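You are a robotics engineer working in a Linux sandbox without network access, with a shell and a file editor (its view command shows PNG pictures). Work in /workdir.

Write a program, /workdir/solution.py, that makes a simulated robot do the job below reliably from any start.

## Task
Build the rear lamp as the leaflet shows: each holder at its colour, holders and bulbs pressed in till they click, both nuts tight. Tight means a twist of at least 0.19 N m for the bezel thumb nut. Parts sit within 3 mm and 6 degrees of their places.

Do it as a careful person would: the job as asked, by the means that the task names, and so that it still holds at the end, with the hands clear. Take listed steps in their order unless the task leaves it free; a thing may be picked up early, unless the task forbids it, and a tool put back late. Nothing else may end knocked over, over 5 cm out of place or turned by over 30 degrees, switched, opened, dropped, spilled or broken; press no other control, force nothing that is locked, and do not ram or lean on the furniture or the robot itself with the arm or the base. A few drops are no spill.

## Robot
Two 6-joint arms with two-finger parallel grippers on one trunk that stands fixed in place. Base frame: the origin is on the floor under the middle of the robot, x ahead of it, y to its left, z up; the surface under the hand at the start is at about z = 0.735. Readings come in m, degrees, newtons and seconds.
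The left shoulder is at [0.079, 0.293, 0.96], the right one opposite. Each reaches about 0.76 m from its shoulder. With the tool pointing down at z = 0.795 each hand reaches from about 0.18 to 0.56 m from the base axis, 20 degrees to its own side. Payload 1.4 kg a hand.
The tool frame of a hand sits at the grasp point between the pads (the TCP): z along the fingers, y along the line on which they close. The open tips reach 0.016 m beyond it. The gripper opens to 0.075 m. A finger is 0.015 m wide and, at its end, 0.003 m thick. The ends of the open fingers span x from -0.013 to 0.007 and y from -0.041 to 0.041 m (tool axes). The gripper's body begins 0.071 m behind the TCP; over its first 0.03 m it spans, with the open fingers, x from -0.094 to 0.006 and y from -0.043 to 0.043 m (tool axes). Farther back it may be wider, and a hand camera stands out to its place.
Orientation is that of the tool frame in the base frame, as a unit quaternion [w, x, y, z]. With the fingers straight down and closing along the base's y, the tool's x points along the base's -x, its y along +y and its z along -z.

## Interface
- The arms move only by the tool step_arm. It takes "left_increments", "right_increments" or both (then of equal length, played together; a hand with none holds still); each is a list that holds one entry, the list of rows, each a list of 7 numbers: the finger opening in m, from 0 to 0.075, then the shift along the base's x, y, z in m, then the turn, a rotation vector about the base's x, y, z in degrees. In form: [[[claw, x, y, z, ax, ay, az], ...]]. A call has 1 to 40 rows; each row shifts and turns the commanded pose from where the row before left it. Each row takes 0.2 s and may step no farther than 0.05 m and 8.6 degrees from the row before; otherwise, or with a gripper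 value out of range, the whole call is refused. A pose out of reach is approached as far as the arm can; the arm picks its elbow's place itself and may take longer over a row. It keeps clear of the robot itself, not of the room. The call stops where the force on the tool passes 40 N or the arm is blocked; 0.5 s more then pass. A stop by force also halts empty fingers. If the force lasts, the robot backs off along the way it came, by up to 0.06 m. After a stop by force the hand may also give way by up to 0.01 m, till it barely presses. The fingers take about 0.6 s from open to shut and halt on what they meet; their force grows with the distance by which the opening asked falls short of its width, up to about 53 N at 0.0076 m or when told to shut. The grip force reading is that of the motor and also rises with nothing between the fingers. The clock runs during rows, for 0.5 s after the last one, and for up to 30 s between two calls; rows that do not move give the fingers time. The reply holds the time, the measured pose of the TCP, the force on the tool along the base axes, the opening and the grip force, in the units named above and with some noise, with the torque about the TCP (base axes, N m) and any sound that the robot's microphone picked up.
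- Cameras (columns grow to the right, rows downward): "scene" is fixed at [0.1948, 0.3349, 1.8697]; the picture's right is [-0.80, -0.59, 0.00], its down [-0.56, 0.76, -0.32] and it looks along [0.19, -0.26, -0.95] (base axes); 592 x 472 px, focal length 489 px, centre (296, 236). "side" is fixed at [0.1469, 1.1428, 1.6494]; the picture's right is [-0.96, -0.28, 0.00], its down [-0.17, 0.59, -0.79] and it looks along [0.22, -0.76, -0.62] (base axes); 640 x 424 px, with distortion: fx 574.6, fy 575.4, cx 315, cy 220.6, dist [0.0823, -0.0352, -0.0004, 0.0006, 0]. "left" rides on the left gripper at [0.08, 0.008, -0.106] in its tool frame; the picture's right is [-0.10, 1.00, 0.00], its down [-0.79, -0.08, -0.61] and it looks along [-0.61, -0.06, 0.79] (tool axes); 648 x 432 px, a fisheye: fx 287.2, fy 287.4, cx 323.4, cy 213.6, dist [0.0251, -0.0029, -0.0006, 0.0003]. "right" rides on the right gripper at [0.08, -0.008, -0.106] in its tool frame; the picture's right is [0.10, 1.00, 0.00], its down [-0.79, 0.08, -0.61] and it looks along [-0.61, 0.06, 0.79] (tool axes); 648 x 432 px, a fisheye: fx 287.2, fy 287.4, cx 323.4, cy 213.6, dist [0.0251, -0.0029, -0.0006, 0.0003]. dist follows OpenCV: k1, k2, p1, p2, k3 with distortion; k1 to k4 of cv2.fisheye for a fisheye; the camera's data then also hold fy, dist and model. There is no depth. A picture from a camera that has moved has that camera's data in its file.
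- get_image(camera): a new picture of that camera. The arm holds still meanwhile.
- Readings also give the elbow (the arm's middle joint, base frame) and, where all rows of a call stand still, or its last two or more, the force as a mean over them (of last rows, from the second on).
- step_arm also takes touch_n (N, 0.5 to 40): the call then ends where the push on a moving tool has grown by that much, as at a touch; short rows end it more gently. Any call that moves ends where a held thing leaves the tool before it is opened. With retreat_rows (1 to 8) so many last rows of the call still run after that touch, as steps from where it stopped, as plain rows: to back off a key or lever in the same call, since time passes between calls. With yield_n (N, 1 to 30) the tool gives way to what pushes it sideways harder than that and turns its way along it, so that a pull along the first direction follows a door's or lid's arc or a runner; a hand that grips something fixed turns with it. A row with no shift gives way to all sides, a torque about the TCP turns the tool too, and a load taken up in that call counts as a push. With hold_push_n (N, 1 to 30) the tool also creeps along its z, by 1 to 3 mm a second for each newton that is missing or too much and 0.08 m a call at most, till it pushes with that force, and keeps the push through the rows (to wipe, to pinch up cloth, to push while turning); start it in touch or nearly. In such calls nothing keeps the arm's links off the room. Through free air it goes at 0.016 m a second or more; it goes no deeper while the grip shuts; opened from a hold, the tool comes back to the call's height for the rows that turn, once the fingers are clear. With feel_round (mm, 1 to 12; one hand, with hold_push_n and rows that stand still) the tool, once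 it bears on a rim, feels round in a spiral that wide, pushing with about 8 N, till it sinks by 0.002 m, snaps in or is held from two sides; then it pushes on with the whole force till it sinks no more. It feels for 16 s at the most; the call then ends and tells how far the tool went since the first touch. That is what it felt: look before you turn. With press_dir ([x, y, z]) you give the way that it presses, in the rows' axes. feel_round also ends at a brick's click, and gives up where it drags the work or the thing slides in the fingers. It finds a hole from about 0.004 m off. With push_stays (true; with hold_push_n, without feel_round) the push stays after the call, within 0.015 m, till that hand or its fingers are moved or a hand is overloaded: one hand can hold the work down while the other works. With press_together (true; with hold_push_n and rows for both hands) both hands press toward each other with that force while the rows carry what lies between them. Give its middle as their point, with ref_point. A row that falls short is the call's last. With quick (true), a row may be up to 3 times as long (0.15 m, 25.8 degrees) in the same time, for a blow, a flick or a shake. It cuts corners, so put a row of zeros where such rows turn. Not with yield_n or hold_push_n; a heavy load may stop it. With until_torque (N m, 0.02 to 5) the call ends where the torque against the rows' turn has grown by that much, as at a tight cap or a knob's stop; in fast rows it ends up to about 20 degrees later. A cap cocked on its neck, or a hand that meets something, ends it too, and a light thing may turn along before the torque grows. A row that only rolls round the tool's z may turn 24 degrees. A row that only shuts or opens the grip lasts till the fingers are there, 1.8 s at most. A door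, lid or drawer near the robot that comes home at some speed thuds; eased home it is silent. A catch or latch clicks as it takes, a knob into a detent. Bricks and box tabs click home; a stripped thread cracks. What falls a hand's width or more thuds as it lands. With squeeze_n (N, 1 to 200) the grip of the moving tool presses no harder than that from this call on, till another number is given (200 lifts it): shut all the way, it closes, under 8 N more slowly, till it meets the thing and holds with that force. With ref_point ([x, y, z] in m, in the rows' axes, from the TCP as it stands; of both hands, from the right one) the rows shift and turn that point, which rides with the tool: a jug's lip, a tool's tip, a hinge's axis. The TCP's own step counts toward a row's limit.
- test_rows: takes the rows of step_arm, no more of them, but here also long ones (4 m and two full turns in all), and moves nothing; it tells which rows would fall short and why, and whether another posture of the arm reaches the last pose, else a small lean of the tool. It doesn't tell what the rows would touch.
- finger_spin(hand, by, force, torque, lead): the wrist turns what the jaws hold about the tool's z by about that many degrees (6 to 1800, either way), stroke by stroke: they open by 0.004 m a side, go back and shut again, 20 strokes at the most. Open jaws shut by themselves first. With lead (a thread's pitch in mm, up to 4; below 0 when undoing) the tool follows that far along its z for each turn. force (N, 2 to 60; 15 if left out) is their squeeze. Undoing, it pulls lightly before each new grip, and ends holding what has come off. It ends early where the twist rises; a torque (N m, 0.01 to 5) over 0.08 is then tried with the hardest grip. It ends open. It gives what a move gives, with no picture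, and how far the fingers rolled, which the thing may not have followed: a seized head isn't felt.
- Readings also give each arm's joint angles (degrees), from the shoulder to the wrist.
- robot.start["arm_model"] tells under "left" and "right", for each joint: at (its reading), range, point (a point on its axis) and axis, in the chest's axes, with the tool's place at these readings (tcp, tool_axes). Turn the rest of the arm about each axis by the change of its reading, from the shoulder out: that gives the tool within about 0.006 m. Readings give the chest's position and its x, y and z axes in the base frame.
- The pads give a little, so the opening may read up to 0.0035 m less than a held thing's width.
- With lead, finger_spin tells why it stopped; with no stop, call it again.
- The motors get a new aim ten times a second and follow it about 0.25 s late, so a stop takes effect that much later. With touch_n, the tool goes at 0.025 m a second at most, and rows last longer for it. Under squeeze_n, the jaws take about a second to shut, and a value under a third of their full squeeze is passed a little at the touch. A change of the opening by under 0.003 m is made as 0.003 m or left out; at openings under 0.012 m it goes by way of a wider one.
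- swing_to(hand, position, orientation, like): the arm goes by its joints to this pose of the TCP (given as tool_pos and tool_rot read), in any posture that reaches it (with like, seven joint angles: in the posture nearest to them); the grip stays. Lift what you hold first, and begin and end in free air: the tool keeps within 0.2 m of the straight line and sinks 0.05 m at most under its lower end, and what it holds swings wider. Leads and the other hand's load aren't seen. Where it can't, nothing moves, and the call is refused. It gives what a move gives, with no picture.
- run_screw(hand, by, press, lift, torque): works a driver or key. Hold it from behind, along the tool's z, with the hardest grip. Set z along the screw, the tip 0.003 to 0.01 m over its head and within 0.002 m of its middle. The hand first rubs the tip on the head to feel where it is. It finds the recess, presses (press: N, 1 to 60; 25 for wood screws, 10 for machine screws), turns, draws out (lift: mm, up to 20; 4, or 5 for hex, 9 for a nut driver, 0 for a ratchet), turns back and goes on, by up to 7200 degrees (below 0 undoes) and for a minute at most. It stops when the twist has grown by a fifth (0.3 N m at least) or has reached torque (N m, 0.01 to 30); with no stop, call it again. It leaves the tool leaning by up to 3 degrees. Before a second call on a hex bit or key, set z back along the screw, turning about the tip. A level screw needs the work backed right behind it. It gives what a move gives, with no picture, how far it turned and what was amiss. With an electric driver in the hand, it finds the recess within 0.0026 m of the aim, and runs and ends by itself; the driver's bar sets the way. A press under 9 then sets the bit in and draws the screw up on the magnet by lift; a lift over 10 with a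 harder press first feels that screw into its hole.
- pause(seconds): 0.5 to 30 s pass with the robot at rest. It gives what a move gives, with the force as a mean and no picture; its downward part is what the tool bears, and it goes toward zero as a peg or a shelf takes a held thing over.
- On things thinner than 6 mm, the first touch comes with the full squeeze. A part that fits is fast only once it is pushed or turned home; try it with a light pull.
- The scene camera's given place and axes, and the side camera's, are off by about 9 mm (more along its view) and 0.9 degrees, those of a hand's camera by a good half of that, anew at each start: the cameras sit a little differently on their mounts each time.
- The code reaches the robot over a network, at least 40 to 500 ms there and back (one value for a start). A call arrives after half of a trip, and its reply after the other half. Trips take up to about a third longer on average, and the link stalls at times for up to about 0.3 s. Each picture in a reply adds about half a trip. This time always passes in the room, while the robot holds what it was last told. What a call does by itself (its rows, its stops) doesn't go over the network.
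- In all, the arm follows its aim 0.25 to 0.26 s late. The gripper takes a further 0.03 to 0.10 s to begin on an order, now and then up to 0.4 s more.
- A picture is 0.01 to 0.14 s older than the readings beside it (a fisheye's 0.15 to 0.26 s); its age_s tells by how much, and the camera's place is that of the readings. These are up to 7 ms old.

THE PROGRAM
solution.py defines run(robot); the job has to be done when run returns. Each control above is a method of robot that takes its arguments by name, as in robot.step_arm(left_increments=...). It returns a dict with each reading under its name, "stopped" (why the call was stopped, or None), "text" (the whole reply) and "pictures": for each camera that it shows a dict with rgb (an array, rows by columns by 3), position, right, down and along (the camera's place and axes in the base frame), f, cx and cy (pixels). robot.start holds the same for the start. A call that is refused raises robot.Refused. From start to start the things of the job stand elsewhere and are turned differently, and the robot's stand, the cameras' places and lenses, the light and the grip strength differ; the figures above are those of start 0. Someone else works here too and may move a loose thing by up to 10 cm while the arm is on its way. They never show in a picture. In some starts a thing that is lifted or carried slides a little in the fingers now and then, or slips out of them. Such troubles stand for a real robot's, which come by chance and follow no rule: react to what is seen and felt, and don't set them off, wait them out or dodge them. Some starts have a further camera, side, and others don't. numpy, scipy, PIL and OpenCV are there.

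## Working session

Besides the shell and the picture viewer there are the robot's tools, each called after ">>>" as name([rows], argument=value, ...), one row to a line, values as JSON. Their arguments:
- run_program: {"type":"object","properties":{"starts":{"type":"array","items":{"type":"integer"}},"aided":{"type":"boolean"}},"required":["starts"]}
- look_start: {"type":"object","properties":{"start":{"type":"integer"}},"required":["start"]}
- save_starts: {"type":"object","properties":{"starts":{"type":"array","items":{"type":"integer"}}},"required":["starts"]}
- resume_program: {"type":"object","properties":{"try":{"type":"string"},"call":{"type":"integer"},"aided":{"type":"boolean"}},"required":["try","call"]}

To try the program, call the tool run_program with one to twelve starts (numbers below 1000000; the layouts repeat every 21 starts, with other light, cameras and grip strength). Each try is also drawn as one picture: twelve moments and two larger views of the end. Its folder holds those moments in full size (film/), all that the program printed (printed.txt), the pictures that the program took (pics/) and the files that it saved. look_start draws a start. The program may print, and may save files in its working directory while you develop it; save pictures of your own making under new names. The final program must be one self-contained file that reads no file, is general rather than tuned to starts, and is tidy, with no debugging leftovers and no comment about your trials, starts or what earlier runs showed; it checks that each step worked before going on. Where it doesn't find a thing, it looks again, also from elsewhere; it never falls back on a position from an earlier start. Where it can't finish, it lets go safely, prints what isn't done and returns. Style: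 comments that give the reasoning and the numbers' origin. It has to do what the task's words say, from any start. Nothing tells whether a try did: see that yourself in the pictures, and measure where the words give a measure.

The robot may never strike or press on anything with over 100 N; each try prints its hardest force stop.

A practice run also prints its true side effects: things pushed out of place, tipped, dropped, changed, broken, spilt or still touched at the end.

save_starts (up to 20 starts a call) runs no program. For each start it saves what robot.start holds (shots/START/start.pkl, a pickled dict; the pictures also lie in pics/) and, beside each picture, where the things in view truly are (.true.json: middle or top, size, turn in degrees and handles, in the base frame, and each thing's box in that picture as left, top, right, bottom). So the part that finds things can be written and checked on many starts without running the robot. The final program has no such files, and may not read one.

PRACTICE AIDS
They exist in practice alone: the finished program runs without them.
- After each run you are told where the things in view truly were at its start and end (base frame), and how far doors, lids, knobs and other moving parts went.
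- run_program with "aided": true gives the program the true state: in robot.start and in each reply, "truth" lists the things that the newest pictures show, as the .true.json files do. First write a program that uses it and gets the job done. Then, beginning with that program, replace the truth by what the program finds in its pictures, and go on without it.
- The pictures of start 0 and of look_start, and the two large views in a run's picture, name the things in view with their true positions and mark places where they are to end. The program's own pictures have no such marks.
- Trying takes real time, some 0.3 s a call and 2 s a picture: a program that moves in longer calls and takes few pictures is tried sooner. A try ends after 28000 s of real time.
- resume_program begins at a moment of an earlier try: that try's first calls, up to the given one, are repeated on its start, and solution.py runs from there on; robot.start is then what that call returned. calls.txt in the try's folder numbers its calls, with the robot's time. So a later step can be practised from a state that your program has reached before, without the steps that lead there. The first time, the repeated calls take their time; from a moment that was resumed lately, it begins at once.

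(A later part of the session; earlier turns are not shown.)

```bash
cd /workdir && cat src/p2_view.py src/p3_shape.py
```

```text
# ----------------------------------------------------------------------------------------------
# Hand-camera pictures
# ----------------------------------------------------------------------------------------------

# Corners of a finger in the tool frame, y counted from its pad, measured from hand-camera
# pictures at several openings: tip inside, tip outside, knee, shoulder, heel of the tip, and a
# point far up the sloping back edge.
FINGER = np.array([[6.02, 0, 15.3], [6.66, 2.63, 15.5], [6.67, 7.49, -11.8], [6.65, 24.77, -53.2],
                   [-6.74, -0.26, 13.7], [-54.55, 2.43, -41.2]]) * MM
FINGER_EDGES = ((0, 1, 2), (1, 2, 8), (2, 3, 12), (0, 4, 3), (4, 5, 16))     # from, to, samples
# The camera's place on the tool as the robot reckons it (from its own readings).
RECKONED_MOUNT = {"left": Pose([0.07946, 0.00917, -0.10595], expm([-0.4970, -0.5474, 1.6011])),
                  "right": Pose([0.07939, -0.00734, -0.10680], expm([-0.5340, -0.4838, 1.4151]))}


GAMMA = 2.2


def sample(image, uv, how=cv2.INTER_LINEAR):
    """Image values at an array of pixel positions."""
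    shape, n = uv.shape[:-1], uv[..., 0].size
    rows = -(-max(n, 1) // 1024)                  # cv2.remap takes only so many rows and columns
    where = np.zeros((rows * 1024, 2), np.float32)
    where[:n] = uv.reshape(-1, 2)
    values = cv2.remap(image, where.reshape(rows, 1024, 2), None, how, borderMode=cv2.BORDER_REPLICATE)
    return values.reshape(rows * 1024, -1)[:n].reshape(shape + image.shape[2:])


def brightest(rgb):
    return np.maximum(np.maximum(rgb[..., 0], rgb[..., 1]), rgb[..., 2])


def tint(rgb):
    """Colour without brightness: the logarithms of red and of blue against green."""
    log = np.log(rgb + 0.02)
    return np.stack([log[..., 0] - log[..., 1], log[..., 2] - log[..., 1]], -1)


class View:
    """One fisheye picture with the poses of its camera and of the tool that carries it."""

    def __init__(self, picture, arm, mount, opening):
        self.arm, self.mount, self.opening = arm, mount, opening
        self.rgb = picture["rgb"]
        self.focal = np.array([picture["f"], picture.get("fy", picture["f"])])
        self.centre = np.array([picture["cx"], picture["cy"]])
        self.dist = np.array(picture["dist"], float)
        u, _, vt = np.linalg.svd(np.array([picture["right"], picture["down"], picture["along"]], float).T)
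        self.q = arm.inverse(Pose(picture["position"], u @ vt) @ RECKONED_MOUNT[arm.hand].inv())
        self.cache = {}
        self.put(self.reckoned())

    def reckoned(self, change=0.0):
        """The tool's pose by the arm's error model."""
        return self.arm.true_pose(self.q, self.arm.error + change)

    def put(self, tool):
        self.tool, self.camera = tool, tool @ self.mount

    def pixel(self, local):
        """Pixels of points given in the camera's own frame (OpenCV's fisheye model)."""
        r = np.hypot(local[..., 0], local[..., 1]) + 1e-12
        angle = np.arctan2(r, local[..., 2])
        bent = angle * (1 + angle ** 2 * np.polyval(self.dist[::-1], angle ** 2))
        return local[..., :2] * (bent / r)[..., None] * self.focal + self.centre

    def project(self, points):
        return self.pixel(self.camera.into(points))

    def ray(self, uv):
        d = (uv - self.centre) / self.focal
        angle = bent = np.linalg.norm(d, axis=-1) + 1e-12
        for _ in range(5):
            angle = bent / (1 + angle ** 2 * np.polyval(self.dist[::-1], angle ** 2))
        return np.concatenate([d * (np.sin(angle) / bent)[..., None], np.cos(angle)[..., None]], -1) @ self.camera.R.T

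    def on_level(self, uv, z):
        d = self.ray(uv)
        return self.camera.p + d * ((z - self.camera.p[2]) / np.minimum(d[..., 2], -1e-3))[..., None]

    def in_picture(self, points, border=6):
        uv = self.project(points)
        size = np.array(self.rgb.shape[1::-1])
        disc = np.linalg.norm(uv - self.centre, axis=-1) < 0.485 * size[0] - border      # the lens's round image
        return disc & np.all((uv > border) & (uv < size - 1 - border), -1)

    def behind_hand(self, points, margin=1.5 * MM):
        """Whether the sight line passes the gripper's front face or a finger's inner face."""
        eye = self.mount.p
        d = self.tool.into(points) - eye
        half = self.opening / 2
        with np.errstate(divide="ignore", invalid="ignore"):
            t = (FINGER[1, 0] - eye[0]) / d[..., 0]
            y, z = np.abs(eye[1] + t * d[..., 1]) - half, eye[2] + t * d[..., 2]
            thick = np.interp(-z, [-FINGER[1, 2], -FINGER[2, 2], -FINGER[3, 2], 0.062], [*FINGER[1:4, 1], 0.029])
            finger = (y > -margin) & (y < thick + margin) & (z < FINGER[1, 2] + margin)
            body = (z < -0.057 + margin) & (y + half < np.maximum(0.05, half + 0.032))
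            hidden = (t > 0) & (t < 1) & (finger | body)
            t = (np.sign(d[..., 1]) * max(half - margin / 2, 0) - eye[1]) / d[..., 1]
            x, z = eye[0] + t * d[..., 0], eye[2] + t * d[..., 2]
            back = np.interp(-z, [-FINGER[4, 2], 0.08], [FINGER[4, 0], -0.088])
            hidden |= (t > 0) & (t < 1) & (x < FINGER[1, 0]) & (x > back - margin) & (z < FINGER[1, 2] + margin)
        return hidden

    def sees(self, points, margin=1.5 * MM):
        return self.in_picture(points) & ~self.behind_hand(points, margin)

    def open_pixels(self):
        """Mask of the pixels that show the room, not the hand or the lens's rim."""
        if "open" not in self.cache:
            rows, cols = self.rgb.shape[:2]
            far = self.camera.p + 0.3 * self.ray(grid(np.arange(0, rows, 2) + 0.5, np.arange(0, cols, 2) + 0.5)[:, ::-1])
            self.cache["open"] = np.kron(self.sees(far).reshape(rows // 2, -1), np.ones((2, 2))).astype(np.uint8)
        return self.cache["open"]

    def colours(self):
        """Each pixel's tint and (logarithm of) brightness against the table's, which takes out
        the camera's colour cast and exposure."""
        tints, light = self.tints(), np.log(brightest(self.smooth()) + 0.02)
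        table = (np.linalg.norm(tints, axis=-1) < 0.06) & (self.open_pixels() > 0)
        return np.dstack([tints, light - np.median(light[table] if table.sum() > 500 else light)])

    def tints(self):
        return tint(self.smooth()) - np.float32(self.arm.table_tint)

    def smooth(self):
        return cv2.GaussianBlur(self.rgb.astype(np.float32) / 255, (0, 0), 0.7)

    @property
    def linear(self):
        """The picture in units of light, where blur does not shift an edge."""
        if "linear" not in self.cache:
            self.cache["linear"] = cv2.GaussianBlur((self.rgb.astype(np.float32) / 255) ** GAMMA, (0, 0), 0.7)
        return self.cache["linear"]

    def across(self, points, tangents):
        """Pixels of edge points, and the unit normals of those edges in the picture."""
        uv = self.project(points)
        t = unit(self.project(points + 1e-4 * unit(tangents)) - uv)
        return uv, np.stack([t[:, 1], -t[:, 0]], -1)

    def find_edges(self, uv, normal, reach):
        """Offset (pixels, along the normal) and contrast of the best edge near each point."""
        s = span(reach + 1.5, 0.5)
        side = np.stack([-normal[:, 1], normal[:, 0]], -1)[:, None]
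        line = uv[:, None] + s[:, None] * normal[:, None]
        colour = sample(self.linear, np.stack([line - 1.2 * side, line, line + 1.2 * side]), cv2.INTER_CUBIC).mean(0)
        slope = np.linalg.norm(colour[:, 4:] - colour[:, :-4], axis=-1) / 2
        contrast = slope / (0.1 + GAMMA * brightest(colour[:, 2:-2]))         # the same in sun and shade
        s = s[2:-2]
        peak = (slope[:, 1:-1] >= slope[:, :-2]) & (slope[:, 1:-1] > slope[:, 2:])
        merit = peak * np.sqrt(contrast[:, 1:-1]) * np.exp(-0.5 * (s[1:-1] / (0.6 * reach)) ** 2)
        k, rows = merit.argmax(1) + 1, np.arange(len(uv))
        a, b, c = slope[rows, k - 1], slope[rows, k], slope[rows, k + 1]
        offset = s[k] + np.clip(0.25 * (a - c) / np.minimum(a - 2 * b + c, -1e-9), -0.5, 0.5)
        return offset, contrast[rows, k] * (merit.max(1) > 0)

    def edge_maps(self):
        """For 8 edge directions, how clearly each pixel lies near such an edge (0 to 1)."""
        if "edges" not in self.cache:
            image = cv2.GaussianBlur(self.smooth(), (0, 0), 0.8)
            scale = 8 * (0.15 + brightest(image)[..., None])
            gx, gy = cv2.Sobel(image, -1, 1, 0) / scale, cv2.Sobel(image, -1, 0, 1) / scale
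            xx, xy, yy = (cv2.GaussianBlur((a * b) @ np.ones(3, np.float32), (0, 0), 0.8) for a, b in ((gx, gx), (gx, gy), (gy, gy)))
            maps = []
            for angle in np.arange(8) * np.pi / 8:
                along = (xx - yy) * np.float32(np.cos(2 * angle)) + 2 * xy * np.float32(np.sin(2 * angle))
                clear = np.maximum(along, 0) ** 2 / ((xx + yy + 1e-9) * (xx + yy + 0.03 ** 2))
                maps.append(cv2.GaussianBlur(clear, (0, 0), 0.7))
            self.cache["edges"] = (np.stack(maps) * 255).astype(np.uint8)
        return self.cache["edges"]

    def edge_support(self, uv, normal):
        maps = self.edge_maps()
        way = np.round(np.arctan2(normal[..., 1], normal[..., 0]) * 8 / np.pi).astype(int) % 8
        col = np.clip(uv[..., 0] + 0.5, 0, maps.shape[2] - 1).astype(int)
        row = np.clip(uv[..., 1] + 0.5, 0, maps.shape[1] - 1).astype(int)
        return maps[way, row, col] / np.float32(255)


def finger_outline(opening):
    """Points and tangents of both fingers' outline in the tool frame."""
    points, tangents = [], []
    for a, b, n in FINGER_EDGES[:5 if opening > 0.035 else 3]:      # nearly shut, the back edges are hidden
        points.append(np.linspace(FINGER[a], FINGER[b], n + 2)[1:-1] + EY * opening / 2)
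        tangents.append(np.tile(FINGER[b] - FINGER[a], (n, 1)))
    points, tangents, mirror = np.concatenate(points), np.concatenate(tangents), [1, -1, 1]
    return np.r_[points, points * mirror], np.r_[tangents, tangents * mirror]


def edge_weight(offset, contrast, reach):
    """Faint edges and edges far from the model count less; a clear one is good to 0.4 px."""
    return np.clip(contrast / 0.05, 0, 1) ** 2 / (1 + (offset / (0.25 * reach)) ** 2) ** 2 / 0.4 ** 2


def pose_jacobian(view, points, uv, normal, origin):
    """How edge points move along their normals (pixels) as their body shifts and turns."""
    J = np.stack([np.sum((view.project(points + 1e-6 * e) - uv) * normal, -1) / 1e-6 for e in np.eye(3)], -1)
    return np.c_[J, np.cross(points - origin, J)]


def calibrate_mount(views):
    """The camera's true place on the tool, from the fingers' outline at several openings.
    The task sheet puts it about 5 mm and half a degree off the reckoned one."""
    reckoned = RECKONED_MOUNT[views[0].arm.hand]
    shifts = grid(span(0.018, 0.001), span(0.018, 0.001), span(0.024, 0.002)) @ reckoned.R.T
    support = np.zeros(len(shifts))
    for view in views:
        view.mount = reckoned
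        view.put(Pose())
        points, tangents = (a[::2] for a in finger_outline(view.opening))
        support += view.edge_support(view.project(points - shifts[:, None]), view.across(points, tangents)[1]).mean(1)
    hand = Pose(-shifts[support.argmax()])             # moving the hand is the same as moving the camera back
    centre = Pose(reckoned.p)
    prior = np.r_[[6 * MM] * 3, [0.4 * DEG] * 3] ** -2.0
    for reach in (4, 4, 3, 2, 2, 2):
        H, b, found = np.diag(prior), -prior * (hand @ centre).minus(centre), []
        for view in views:
            points, tangents = finger_outline(view.opening)
            points = hand.out(points)
            uv, normal = view.across(points, tangents)
            offset, contrast = view.find_edges(uv, normal, reach)
            J, w = pose_jacobian(view, points, uv, normal, hand.out(centre.p)), edge_weight(offset, contrast, reach)
            H, b = H + J.T @ (J * w[:, None]), b + J.T @ (w * offset)
            found.append((np.abs(offset) < 0.7) & (contrast > 0.03))
        hand = (hand @ centre).nudged(np.linalg.solve(H, b)) @ centre.inv()
    return hand.inv() @ reckoned, np.concatenate(found).mean()


# ----------------------------------------------------------------------------------------------
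# Shapes: solids give distances (for clearance and for hidden edges), edges are what is fitted
# to the pictures. They are written in millimetres.
# ----------------------------------------------------------------------------------------------

class Box:
    def __init__(self, xs, ys, zs, R=None):
        limits = np.array([xs, ys, zs], float) * MM
        self.centre, self.half, self.R = limits.mean(1), np.ptp(limits, axis=1) / 2, R

    def distance(self, points):
        points = points if self.R is None else points @ self.R
        x, y, z = (np.abs(points[..., i] - self.centre[i]) - self.half[i] for i in range(3))
        return np.sqrt(sum(np.maximum(d, 0) ** 2 for d in (x, y, z))) + np.minimum(np.maximum(np.maximum(x, y), z), 0)

    def met_by(self, eye, rays):
        eye, rays = (eye, rays) if self.R is None else (eye @ self.R, rays @ self.R)
        ends = (self.centre - eye + np.array([[-1], [1]]) * (self.half + MM))[..., None] / (rays.T + 1e-12)
        return np.maximum(ends.min(0).max(0), 0) < ends.max(0).min(0)


class Rod:
    """An upright cylinder."""

    def __init__(self, radius, zs, x=0, y=0):
        self.centre, self.radius, self.half = np.array([x, y, np.mean(zs)]) * MM, radius * MM, np.ptp(zs) / 2 * MM

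    def distance(self, points):
        x, y, z = (points[..., i] - self.centre[i] for i in range(3))
        r, z = np.sqrt(x * x + y * y) - self.radius, np.abs(z) - self.half
        return np.sqrt(np.maximum(r, 0) ** 2 + np.maximum(z, 0) ** 2) + np.minimum(np.maximum(r, z), 0)


class Turned:
    """A solid of revolution about z, from the (radius, height) corners of its section."""
    CELL, RIM = 0.2 * MM, 60 * MM

    def __init__(self, section):
        self.section = np.array(section, float) * MM
        self.low = self.section[:, 1].min() - self.RIM
        inside = np.zeros((int(np.ptp(self.section[:, 1]) / self.CELL + 2 * self.RIM / self.CELL),
                           int((self.section[:, 0].max() + self.RIM) / self.CELL)), np.uint8)
        cv2.fillPoly(inside, [np.round((self.section - [0, self.low]) / self.CELL).astype(np.int32)], 1)
        self.table = (cv2.distanceTransform(1 - inside, cv2.DIST_L2, cv2.DIST_MASK_PRECISE)
                      - np.maximum(cv2.distanceTransform(inside, cv2.DIST_L2, cv2.DIST_MASK_PRECISE) - 1, 0)) * self.CELL

    def distance(self, points):
        col = np.minimum(np.hypot(points[..., 0], points[..., 1]) / self.CELL + 0.5, self.table.shape[1] - 1)
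        row = np.clip((points[..., 2] - self.low) / self.CELL + 0.5, 0, self.table.shape[0] - 1)
        return self.table[row.astype(int), col.astype(int)]


class Line:
    def __init__(self, a, b, step=4):
        a, b = np.array(a, float), np.array(b, float)
        n = max(2, int(np.linalg.norm(b - a) / step))
        self.points = (a + (np.arange(n)[:, None] + 0.5) / n * (b - a)) * MM
        self.tangents = np.tile(unit(b - a), (n, 1))

    def seen_from(self, eye):
        return self.points, self.tangents


class Circle(Line):
    def __init__(self, radius, z, x=0, y=0):
        R = turn(2, np.linspace(0, 2 * np.pi, int(np.clip(2.5 * radius, 12, 40)), endpoint=False))
        self.points, self.tangents = (R[..., 0] * radius + [x, y, z]) * MM, R[..., 1]


class Wall:
    """The two outlines of a cylinder or cone between two (radius, height) pairs."""

    def __init__(self, a, b, x=0, y=0):
        self.a, self.b, self.centre = np.array(a, float) * MM, np.array(b, float) * MM, np.array([x, y, 0]) * MM
        n = max(3, int(np.linalg.norm(self.b - self.a) / (2 * MM)))
        self.along = (np.arange(n)[:, None] + 1) / (n + 1)

    def seen_from(self, eye):
        eye = eye - self.centre
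        (r, z), (dr, dz) = self.a, self.b - self.a
        graze = (r + dr / dz * (eye[2] - z)) / (np.hypot(eye[0], eye[1]) + 1e-9)
        if abs(graze) > 0.95:                             # seen end-on, it has no outline
            return np.zeros((0, 3)), np.zeros((0, 3))
        points, tangents = [], []
        for side in (1, -1):
            out = turn(2, np.arctan2(eye[1], eye[0]) + side * np.arccos(graze))[:, 0]
            step = out * dr + EZ * dz
            points.append(self.centre + out * r + EZ * z + self.along * step)
            tangents.append(np.tile(side * unit(step), (len(self.along), 1)))
        return np.concatenate(points), np.concatenate(tangents)


class Ball:
    """The outline of a sphere on the z axis, above a given height."""

    def __init__(self, radius, z, above):
        self.radius, self.centre, self.above = radius * MM, EZ * z * MM, above * MM

    def seen_from(self, eye):
        toward, near = unit(eye - self.centre), self.radius / np.linalg.norm(eye - self.centre)
        R = swing(EZ, toward) @ turn(2, np.linspace(0, 2 * np.pi, 36, endpoint=False))
        points = self.centre + self.radius * (toward * near + R[..., 0] * np.sqrt(1 - near ** 2))
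        keep = points[:, 2] > self.above
        return points[keep], R[keep, :, 1]


class Bevel:
    """A chamfered top edge: its upper crease shows from outside, its lower one from across the top."""

    def __init__(self, a, b, z, size):
        self.corner, self.out = np.r_[a, z] * MM, np.cross(unit(np.r_[np.subtract(b, a), 0]), EZ)
        self.near = Line(np.r_[a, z] - size * self.out, np.r_[b, z] - size * self.out, 6)
        self.far = Line(np.r_[a, z - size], np.r_[b, z - size], 6)

    def seen_from(self, eye):
        return (self.near if (eye - self.corner) @ self.out > 0 else self.far).seen_from(eye)


def corners(xs, ys):
    return [(xs[0], ys[0]), (xs[1], ys[0]), (xs[1], ys[1]), (xs[0], ys[1])]


def sides(points):
    return zip(points, points[1:] + points[:1])


def outline(points, z, step=4):
    return [Line([*a, z], [*b, z], step) for a, b in sides(points)]


class Shape:
    def __init__(self, solids, edges, holes=(), grey=False):
        self.solids, self.edges, self.holes, self.grey = solids, edges, holes, grey
        points = np.concatenate([edge.seen_from(np.array([0.3, 0, 0]))[0] for edge in edges])
        self.middle = (points.min(0) + points.max(0)) / 2
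        self.radius = np.linalg.norm(points - self.middle, axis=1).max() + 3 * MM
        self.skin = np.r_[points[::3], points[::3] * [1, 1, 0]]      # stands for the shape while it is carried

    def distance(self, points):
        d = np.array(np.min([solid.distance(points) for solid in self.solids], 0))
        near = d < 3 * MM
        if self.holes and near.any():
            d[near] = np.max([d[near]] + [-hole.distance(points[near]) for hole in self.holes], 0)
        return d

    def seen_from(self, eye):
        """Points and tangents of all edges, hidden or not, and the edge that each belongs to."""
        parts = [edge.seen_from(eye) for edge in self.edges]
        return (np.concatenate([p for p, _ in parts]), np.concatenate([t for _, t in parts]),
                np.repeat(np.arange(len(parts)), [len(p) for p, _ in parts]))


class Body:
    """A shape at a pose. `expect` states what is known of the pose before looking."""
    SIGHT_STEPS = np.r_[np.arange(1, 24), np.arange(24, 90, 3)] * MM

    def __init__(self, shape, pose):
        self.shape, self.pose, self.skin = shape, pose, shape.skin
        self.expect([10 * MM] * 3, [10 * DEG] * 3)

    def expect(self, shift_sd, turn_sd, axes=np.eye(3)):
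        both = np.kron(np.eye(2), axes)
        self.guess, self.stiffness = self.pose, both * np.r_[shift_sd, turn_sd] ** -2.0 @ both.T
        return self

    def expect_level(self, shift_sd, yaw_sd):
        return self.expect([shift_sd, shift_sd, 0.02 * MM], [0.01 * DEG, 0.01 * DEG, yaw_sd])

    @property
    def middle(self):
        return self.pose.out(self.shape.middle)

    def distance(self, points):
        return self.shape.distance(self.pose.into(points))

    def hides(self, points, eye):
        """Whether the sight lines from the points to the eye pass through this body."""
        toward, gap = unit(eye - points), self.middle - points
        nearest = np.clip(np.sum(gap * toward, -1), 0, self.SIGHT_STEPS[-1])[:, None]
        hidden = np.linalg.norm(gap - nearest * toward, axis=-1) < self.shape.radius
        if hidden.any():
            path = points[hidden, None] + self.SIGHT_STEPS[:, None] * toward[hidden, None]
            hidden[hidden] = self.distance(path).min(1) < -0.25 * MM
        return hidden

    def visible_edges(self, view, others=()):
        """Edge points and tangents (own frame) and edge numbers that show in the view."""
        eye = view.camera.p
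        local, tangents, number = self.shape.seen_from(self.pose.into(eye))
        points = self.pose.out(local)
        keep = view.sees(points) & (np.linalg.norm(points - eye, axis=1) < FARTHEST)
        for body in [self, *(other for other in others if other is not self)]:
            if keep.any():
                keep[keep] = ~body.hides(points[keep], eye)
        return local[keep], tangents[keep], number[keep]


FARTHEST = 0.45                 # beyond this a pixel is over 1.5 mm wide, and edges run together
VIEW_SD = np.r_[[1 * MM] * 3, [0.2 * DEG] * 3]        # what the arm's error model leaves unexplained
EDGE_BIAS = 0.3                 # pixels by which blur shifts a whole edge toward its dark side


def edge_sightings(views, bodies, others=()):
    """A function that measures the bodies' edges in the views, for `adjust`."""
    shown = [(view, body, body.visible_edges(view, [*bodies, *others])) for view in views for body in bodies]

    def measure(reach):
        for view, body, (local, tangents, number) in shown:
            if len(local) >= 4:
                points = body.pose.out(local)
                uv, normal = view.across(points, tangents @ body.pose.R.T)
                offset, contrast = view.find_edges(uv, normal, reach)
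                yield view, body, points, uv, normal, offset, edge_weight(offset, contrast, reach), number
    return measure


def adjust(views, bodies, measure, reaches, view_sd=VIEW_SD, arms=()):
    """Least-squares fit of the bodies' poses to what is measured in the views. Each view may
    leave the pose that its arm's model gives by view_sd, and the errors of `arms` are fitted too."""
    slot = {id(x): slice(6 * i, 6 * i + 6) for i, x in enumerate([*views, *bodies])}
    n, k = 6 * len(slot), len(Arm.ERROR_SD)
    slot.update({id(arm): slice(n + k * i, n + k * i + k) for i, arm in enumerate(arms)})
    n += k * len(arms)
    for reach in reaches:
        H, b = np.zeros((n, n)), np.zeros(n)
        priors = [(body, body.stiffness, body.guess.minus(body.pose)) for body in bodies]
        for x, stiffness, off in priors + [(arm, np.diag(Arm.ERROR_SD ** -2.0), Arm.ERROR_MEAN - arm.error) for arm in arms]:
            H[slot[id(x)], slot[id(x)]], b[slot[id(x)]] = stiffness, stiffness @ off
        for view in views:
            A, model = np.zeros((6, n)), view.reckoned()
            A[:, slot[id(view)]] = np.eye(6)
            if view.arm in arms:
                A[:, slot[id(view.arm)]] = np.transpose([model.minus(view.reckoned(d)) for d in 1e-6 * np.eye(k)]) / 1e-6
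            A, off = A / view_sd[:, None], model.minus(view.tool) / view_sd
            trust = 1 / (1 + off @ off / 40)
            H, b = H + trust * A.T @ A, b + trust * A.T @ off
        for view, body, points, uv, normal, offset, weight, number in measure(reach):
            J = pose_jacobian(view, points, uv, normal, body.pose.p)
            J = np.c_[J, -J[:, :3], -np.cross(points - view.tool.p, J[:, :3]), offset]
            sums = (number == np.unique(number)[:, None]) * weight           # each edge's bias is left open
            shared = sums @ J
            M = J.T @ (J * weight[:, None]) - shared.T @ (shared / (sums.sum(1) + EDGE_BIAS ** -2)[:, None])
            where = np.r_[slot[id(body)], slot[id(view)]]
            H[np.ix_(where, where)] += M[:12, :12]
            b[where] += M[:12, 12]
        change = np.linalg.solve(H, b)
        for view in views:
            view.put(view.tool.nudged(change[slot[id(view)]]))
        for body in bodies:
            body.pose = body.pose.nudged(change[slot[id(body)]])
        for arm in arms:
            arm.error = arm.error + change[slot[id(arm)]]


def fit(views, bodies, others=(), reaches=(4, 3, 2), **options):
    for reach in reaches:
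        adjust(views, bodies, edge_sightings(views, bodies, others), (reach, reach), **options)


def agreement(views, body, others=()):
    """Share of the body's visible edge points that have an edge within a pixel, and their number."""
    found = [weight * 0.4 ** 2 * (1 + (offset / 0.625) ** 2) ** 2 * (np.abs(offset) < 1)
             for *_, offset, weight, _ in edge_sightings(views, [body], others)(2.5)]
    return (np.concatenate(found).mean(), sum(map(len, found))) if found else (0.0, 0)
```

```bash
cd /workdir && cat src/p4_parts.py src/p5_find.py
```

```text
# ----------------------------------------------------------------------------------------------
# The lamp's parts and the furniture of the job. All sizes were measured from hand-camera
# pictures; each frame has its origin on the underside, in the middle.
# ----------------------------------------------------------------------------------------------

SOCKETS = {"orange": -102, "red": -34, "blue": 34, "white": 102}      # along the housing
STUDS = (-162, 162)
DECK, POST_TOP, STUD_TOP = 20, 49, 77
BOARD_TOP = 9
RAILS = ((-52, 20), (0, 23))                                          # across the rack, and top
RACK_HOLES = (-114, -38, 38, 114)

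HOUSING = Shape(
    [Box((-180, 180), (-48, 48), (0, DECK - 0.5))]
    + [Rod(r, (DECK - 1, top), x) for x in STUDS for r, top in ((9, POST_TOP), (3, STUD_TOP))],
    [Bevel(a, b, DECK, 1) for a, b in sides(corners((-180, 180), (-48, 48)))]
    + [Circle(r, DECK, x) for x in SOCKETS.values() for r in (16.9, 9.5)]
    + [line for x in SOCKETS.values() for line in outline(corners((x - 26, x + 26), (-45, -33)), DECK)]
    + [Wall((r, low), (r, top), x) for x in STUDS for r, low, top in ((9, DECK, POST_TOP), (2.9, POST_TOP, STUD_TOP))]
    + [Circle(9, DECK, x) for x in STUDS],
    holes=[Rod(9, (8, 30), x) for x in SOCKETS.values()], grey=True)

# With the bezel in the hand, little but the lenses' tops shows of the lamp.
LAMP = Shape(HOUSING.solids, HOUSING.edges + [Circle(24.45, 77.3, x) for x in SOCKETS.values()])

BOARD = Shape([Box((-149, 149), (-87.5, 87.5), (0, BOARD_TOP))],
              outline(corners((-149, 149), (-87.5, 87.5)), BOARD_TOP, 6))

RACK = Shape(
    [Box((-149.5, 149.5), (-79.5, 79.5), (0, BOARD_TOP))]
    + [Box((-140, 140), (y - 13.75, y + 13.75), (0, top)) for y, top in RAILS]
    + [Rod(2, (0, 17), x, 46) for x in (-38, 38)],
    outline(corners((-149.5, 149.5), (-79.5, 79.5)), BOARD_TOP, 6)
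    + [line for y, top in RAILS for line in outline(corners((-140, 140), (y - 13.75, y + 13.75)), top, 8)]
    + [Circle(8.9, top, x, y) for x in RACK_HOLES for y, top in RAILS],
    holes=[Rod(8.9, (BOARD_TOP, 40), x, y) for x in RACK_HOLES for y, _ in RAILS])

BEZEL = Shape(
    [Box((-132, 132), (-33, 33), (0, 5)), Box((-176, 176), (-14, 14), (0, 5))],
    outline(corners((-132, 132), (-33, 33)), 5, 5)
    + [Line([side * a, b, 5], [side * c, d, 5]) for side in (-1, 1)
       for a, b, c, d in ((134, -14, 176, -14), (176, -14, 176, 14), (176, 14, 134, 14))]
    + [Circle(26.4, 5, x) for x in SOCKETS.values()] + [Circle(3.75, 5, x) for x in STUDS],
    holes=[Rod(26.4, (-9, 14), x) for x in SOCKETS.values()] + [Rod(3.75, (-9, 14), x) for x in STUDS], grey=True)

BEZEL_LIES = 24                                                       # on its rest, over the table
REST = Shape([Box((-111, 111), (-32, 32), (0, 6))] + [Box((x - 6, x + 6), (-32, 32), (0, BEZEL_LIES)) for x in (-68, 68)],
             outline(corners((-111, 111), (-32, 32)), 6))

LEANING = turn(0, -29 * DEG)                                          # the leaflet, an A3 sheet on an easel
LEAFLET = Shape([Box((-215, 215), (-2, 6), (0, 300), LEANING), Box((-215, 215), (0, 185), (0, 3))],
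                [Line([x, 0, 0], LEANING @ [x, 0, 297]) for x in (-215, 215)], grey=True)

HOLDER = Shape(
    [Turned([(0, 0), (7.85, 0), (7.85, 10.2), (11.35, 10.2), (11.35, 30), (8.6, 30), (8.6, 15), (0, 15)])],
    [Circle(7.55, 0.3), Wall((7.85, 0), (7.85, 10.2)), Circle(11.35, 10.2), Wall((11.35, 10.2), (11.35, 30)),
     Circle(11.35, 30), Circle(8.6, 30)])

GLOBE = [(12.15 * np.cos(a), 34.8 + 12.15 * np.sin(a)) for a in np.linspace(-22, 90, 9) * DEG]
BULB = Shape(
    [Turned([(0, 1.7), (7.45, 1.7), (7.45, 18), *GLOBE])],
    [Circle(7.45, 1.7), Wall((7.45, 1.7), (7.45, 18)), Circle(7.45, 18), Wall((7.4, 20), GLOBE[0]), Ball(12.15, 34.8, GLOBE[0][1])])

CUP = Shape(
    [Turned([(12, 0), (25.2, 0), (25.2, 26), (22.9, 26), (19, 13), (12, 6)])],
    [Circle(25.2, 0.3), Wall((25.2, 0), (25.2, 26)), Circle(25.2, 25.7), Circle(22.9, 26), Circle(12, 6)])

LENS = Shape(
    [Turned([(0, 0), (28.9, 0), (28.9, 8.6), (25.7, 8.6), (25, 37.3), (0, 37.3)])],
    [Circle(28.9, 0), Circle(28.9, 8.6), Wall((28.9, 0), (28.9, 8.6)), Wall((25.7, 8.6), (25.05, 36.2)), Circle(24.45, 37.2)])

NUT = Shape(
    [Turned([(2.8, 0), (7, 0), (7, 6), (12, 6), (12, 17), (2.8, 17)])],
    [Circle(7, 0), Wall((7, 0), (7, 6)), Circle(12, 6), Wall((12, 6), (12, 17)), Circle(12, 17), Circle(2.8, 17)])


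def directions(step):
    """Frames whose z axes cover the sphere, about `step` apart."""
    tilts = np.linspace(0, np.pi, int(round(np.pi / step)) + 1)
    pairs = np.concatenate([grid([t], np.linspace(0, 2 * np.pi, max(1, int(2 * np.pi * np.sin(t) / step)), endpoint=False))
                            for t in tilts])
    return turn(2, pairs[:, 1]) @ turn(1, pairs[:, 0])


class Kind:
    """A kind of round part. It is held by its axis at the first height in `grips` (the others
    serve only to move it to a better place), with the fingertips `bite` beyond that point.
    Going into the lamp it could first touch with its origin at height `entry`, and ends at `seat`.
    `lies` is its axis's tilt when it rests on its side."""

    def __init__(self, name, shape, grips, bite, squeeze, entry, seat, lies):
        self.name, self.shape, self.squeeze, self.lies = name, shape, squeeze, lies * DEG
        self.grips, self.bite, self.entry, self.seat = np.array(grips) * MM, bite * MM, entry * MM, seat * MM
        section = shape.solids[0].section
        self.width, self.length = self.width_at(self.grips[0]), np.ptp(section[:, 1])
        self.middle = EZ * (section[:, 1].min() + self.length / 2)
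        rings = [ring for a, b in sides(list(section)) for ring in np.linspace(a, b, int(np.linalg.norm(b - a) / (7 * MM)) + 2)[:-1]]
        self.skin = np.concatenate([turn(2, np.arange(12) * np.pi / 6)[..., 0] * r + EZ * z for r, z in rings if r > 0])
        cells = grid(*[span(0.03, self.width / 7)] * 3) + self.middle
        heights = self.middle[2] + np.linspace(-0.42, 0.42, 20) * self.length
        width = np.interp(cells[:, 2], heights, [self.width_at(z) for z in heights], 0, 0)
        self.core = self.thinned(cells[np.hypot(cells[:, 0], cells[:, 1]) < 0.425 * width], 32)
        self.outlines = np.array([self.outline(tilt) for tilt in np.linspace(0, np.pi, 37)])

    def width_at(self, height):
        return 2 * float(0.05 - self.shape.distance(np.array([0.05, 0, height])))

    @staticmethod
    def thinned(rows, n):
        return rows[np.linspace(0, len(rows) - 1, n).astype(int)]

    def outline(self, tilt):
        """The edges that show from this angle off the axis, at a usual distance."""
        eye = self.middle + 0.2 * turn(1, tilt)[:, 2]
        points, tangents, _ = self.shape.seen_from(eye)
        return self.thinned(np.c_[points, tangents][~Body(self.shape, Pose()).hides(points, eye)], 56)


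# A holder needs the full squeeze for its press; glass and thin walls get about half of it.
KINDS = {kind.name: kind for kind in (
    Kind("holder", HOLDER, grips=(21, 27, 14), bite=6.5, squeeze=200, entry=DECK, seat=10, lies=90),
    Kind("cup", CUP, grips=(17,), bite=7.5, squeeze=25, entry=40, seat=DECK, lies=90),
    Kind("bulb", BULB, grips=(34.8, 11), bite=7.5, squeeze=30, entry=38.3, seat=24.5, lies=81),
    Kind("lens", LENS, grips=(26,), bite=7.5, squeeze=25, entry=46, seat=40, lies=97),
    Kind("nut", NUT, grips=(11.5,), bite=4.5, squeeze=30, entry=STUD_TOP, seat=54, lies=90))}

# What there is, in the order in which it is looked for: big things first, as they hide small ones.
STOCK = {("lens", "amber"): 1, ("lens", "red"): 2, ("lens", "clear"): 1, ("cup", "grey"): 4,
         **{("holder", colour): 1 for colour in SOCKETS}, ("nut", "brass"): 2, ("bulb", "amber"): 1, ("bulb", "clear"): 3}


class Part(Body):
    def __init__(self, sort, pose):
        self.sort, self.kind = sort, KINDS[sort[0]]
        super().__init__(self.kind.shape, pose)
        self.skin = self.kind.skin

    def crowds(self, other):
        """Whether the two are too near each other to be both there."""
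        return np.linalg.norm((self.middle - other.middle)[:2]) < 0.4 * (self.kind.width + other.kind.width)

    def __str__(self):
        return " ".join(self.sort[::-1])


# ----------------------------------------------------------------------------------------------
# Finding things
# ----------------------------------------------------------------------------------------------

# Colours against the table's, as View.colours gives them, with their spread.
COLOURS = {"orange": ((0.55, -0.34, 0.4), (0.12, 0.14, 0.5)),
           "red": ((1.0, 0.06, 0.3), (0.25, 0.1, 0.6)),
           "blue": ((-0.14, 0.58, 0.1), (0.12, 0.15, 0.6)),
           "white": ((0.14, 0.16, 0.55), (0.08, 0.08, 0.25)),
           "deck": ((0.19, 0.11, -0.6), (0.1, 0.1, 0.3))}


def likeness(colours, name):
    mean, sd = COLOURS[name]
    return np.exp(-0.5 * np.sum(((colours - np.float32(mean)) / np.float32(sd)) ** 2, -1))


def ring_mean(image, inner, outer):
    """The mean of an image over a ring round each pixel."""
    r = np.hypot(*np.meshgrid(span(outer, 1), span(outer, 1)))
    ring = np.float32((r >= inner) & (r <= outer))
    return cv2.filter2D(np.float32(image), -1, ring / ring.sum(), borderType=cv2.BORDER_CONSTANT)


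def find_rings(view):
    """Rough places of the sockets' coloured rings on the dark deck, from one picture."""
    cell, eye = 1.5 * MM, view.camera.p
    cells = span(0.3, cell)
    plane = grid(eye[0] + cells, eye[1] + cells, [TABLE + DECK * MM]).reshape(len(cells), len(cells), 3)
    uv = view.project(plane)
    colours, shown = sample(view.colours(), uv), sample(view.open_pixels(), uv, cv2.INTER_NEAREST)
    dark = shown * (colours[..., 2] < cv2.dilate(colours[..., 2] * shown, np.ones((21, 21))) - 0.3)
    setting = ring_mean(dark, 14, 18) * ring_mean(dark, 0, 4) * (ring_mean(shown, 0, 13) > 0.98)
    rings = {}
    for name in SOCKETS:
        score = ring_mean(likeness(colours, name), 6.5, 10.5) * setting
        if score.max() > 0.2:
            rings[name] = plane.reshape(-1, 3)[score.argmax()]
    spaced = lambda a, b: abs(np.linalg.norm(rings[a] - rings[b]) / abs(SOCKETS[a] - SOCKETS[b]) / MM - 1) < 0.2
    return {a: place for a, place in rings.items() if any(spaced(a, b) for b in rings if b != a)}


def calibrate_on_housing(views):
    """Finds the housing, and with it the arms' errors: first from the rings, then from all edges."""
    rings = [find_rings(view) for view in views]
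    places = {name: [r[name] for r in rings if name in r] for name in SOCKETS}
    if min(map(len, places.values())) < 2:
        raise Trouble("the housing's four sockets are not in sight")
    row = np.array([np.median(p, 0) for p in places.values()])
    along = row[-1] - row[0]
    housing = Body(HOUSING, flat(*row.mean(0)[:2], TABLE, np.arctan2(along[1], along[0]))).expect_level(0.05, 20 * DEG)
    sightings = [(view, np.repeat([[SOCKETS[name] * MM, 0, DECK * MM] for name in r], 2, 0),
                  np.repeat(view.project(np.array(list(r.values()))), 2, 0), np.tile(np.eye(2), (len(r), 1)))
                 for view, r in zip(views, rings) if r]

    def measure(reach):
        for view, local, seen, normal in sightings:
            points = housing.pose.out(local)
            uv = view.project(points)
            offset = np.sum((seen - uv) * normal, 1)
            yield view, housing, points, uv, normal, offset, 1 / (1 + (offset / reach) ** 2) ** 2, np.arange(len(uv))

    views = [s[0] for s in sightings]
    arms = list({view.arm.hand: view.arm for view in views}.values())
    adjust(views, [housing], measure, (80, 40, 20, 10, 5, 3), arms=arms)
    fit(views, [housing], arms=arms)
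    return housing


def search_flat(views, shape, foot, xs, ys, yaws):
    """The level pose within these bounds whose top edges are best borne out by the pictures.
    The pictures' edges are gathered in a map for each height, over which the shape is slid."""
    cell = 2 * MM
    local, tangents, _ = shape.seen_from(EZ)
    level = np.abs(tangents[:, 2]) < 0.1
    local, tangents = local[level][::2], tangents[level][::2]
    heights, layer = np.unique(np.round(local[:, 2] / (3 * MM)), return_inverse=True)
    pad = int(shape.radius / cell) + 2
    nx, ny = int(np.ptp(xs) / cell) + 1, int(np.ptp(ys) / cell) + 1
    plane = grid(xs[0] + cell * np.arange(-pad, nx + pad), ys[0] + cell * np.arange(-pad, ny + pad), [foot])
    maps, weight = np.zeros((len(heights), 8, len(plane)), np.float32), np.full((len(heights), 1, len(plane)), 0.5)
    for view in views:
        near = np.nonzero(np.linalg.norm(plane - view.camera.p, axis=1) < 0.36)[0]
        for k in range(len(heights)):
            points = plane[near] + EZ * local[layer == k, 2].mean()
            uv = view.project(points)
            shown = sample(view.open_pixels(), uv, cv2.INTER_NEAREST) > 0
            points, uv = points[shown], uv[shown]
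            dx, dy = view.project(points + EX * MM) - uv, view.project(points + EY * MM) - uv
            for way, angle in enumerate(np.arange(8) * np.pi / 8):
                maps[k, way, near[shown]] += view.edge_support(uv, (dx * np.cos(angle) + dy * np.sin(angle))[:, ::-1] * [1, -1])
            weight[k, 0, near[shown]] += 1
    maps = np.float32(maps / weight).reshape(len(heights), 8, nx + 2 * pad, ny + 2 * pad)
    found = []
    for yaw in yaws:
        steps = np.round(local @ turn(2, yaw).T / cell).astype(int) + pad
        ways = np.round((np.arctan2(tangents[:, 1], tangents[:, 0]) + yaw) * 8 / np.pi).astype(int) % 8
        score = sum(maps[k, way, i:i + nx, j:j + ny] for k, way, (i, j, _) in zip(layer, ways, steps))
        i, j = np.unravel_index(score.argmax(), score.shape)
        found.append((score[i, j], flat(xs[0] + i * cell, ys[0] + j * cell, foot, yaw)))
    return Body(shape, max(found, key=lambda f: f[0])[1]).expect_level(5 * MM, 2 * DEG)


def support(views, body, shifts, others=()):
    """How well the pictures' edges bear out the body, at each of these shifts from its pose."""
    total, count = np.zeros(len(shifts)), 0
    for view in views:
        local, tangents, _ = body.visible_edges(view, others)
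        points = body.pose.out(local)
        normal = view.across(points, tangents @ body.pose.R.T)[1]
        total += view.edge_support(view.project(points + shifts[:, None]), normal).sum(1)
        count += len(points)
    return total / (count + 20)
```

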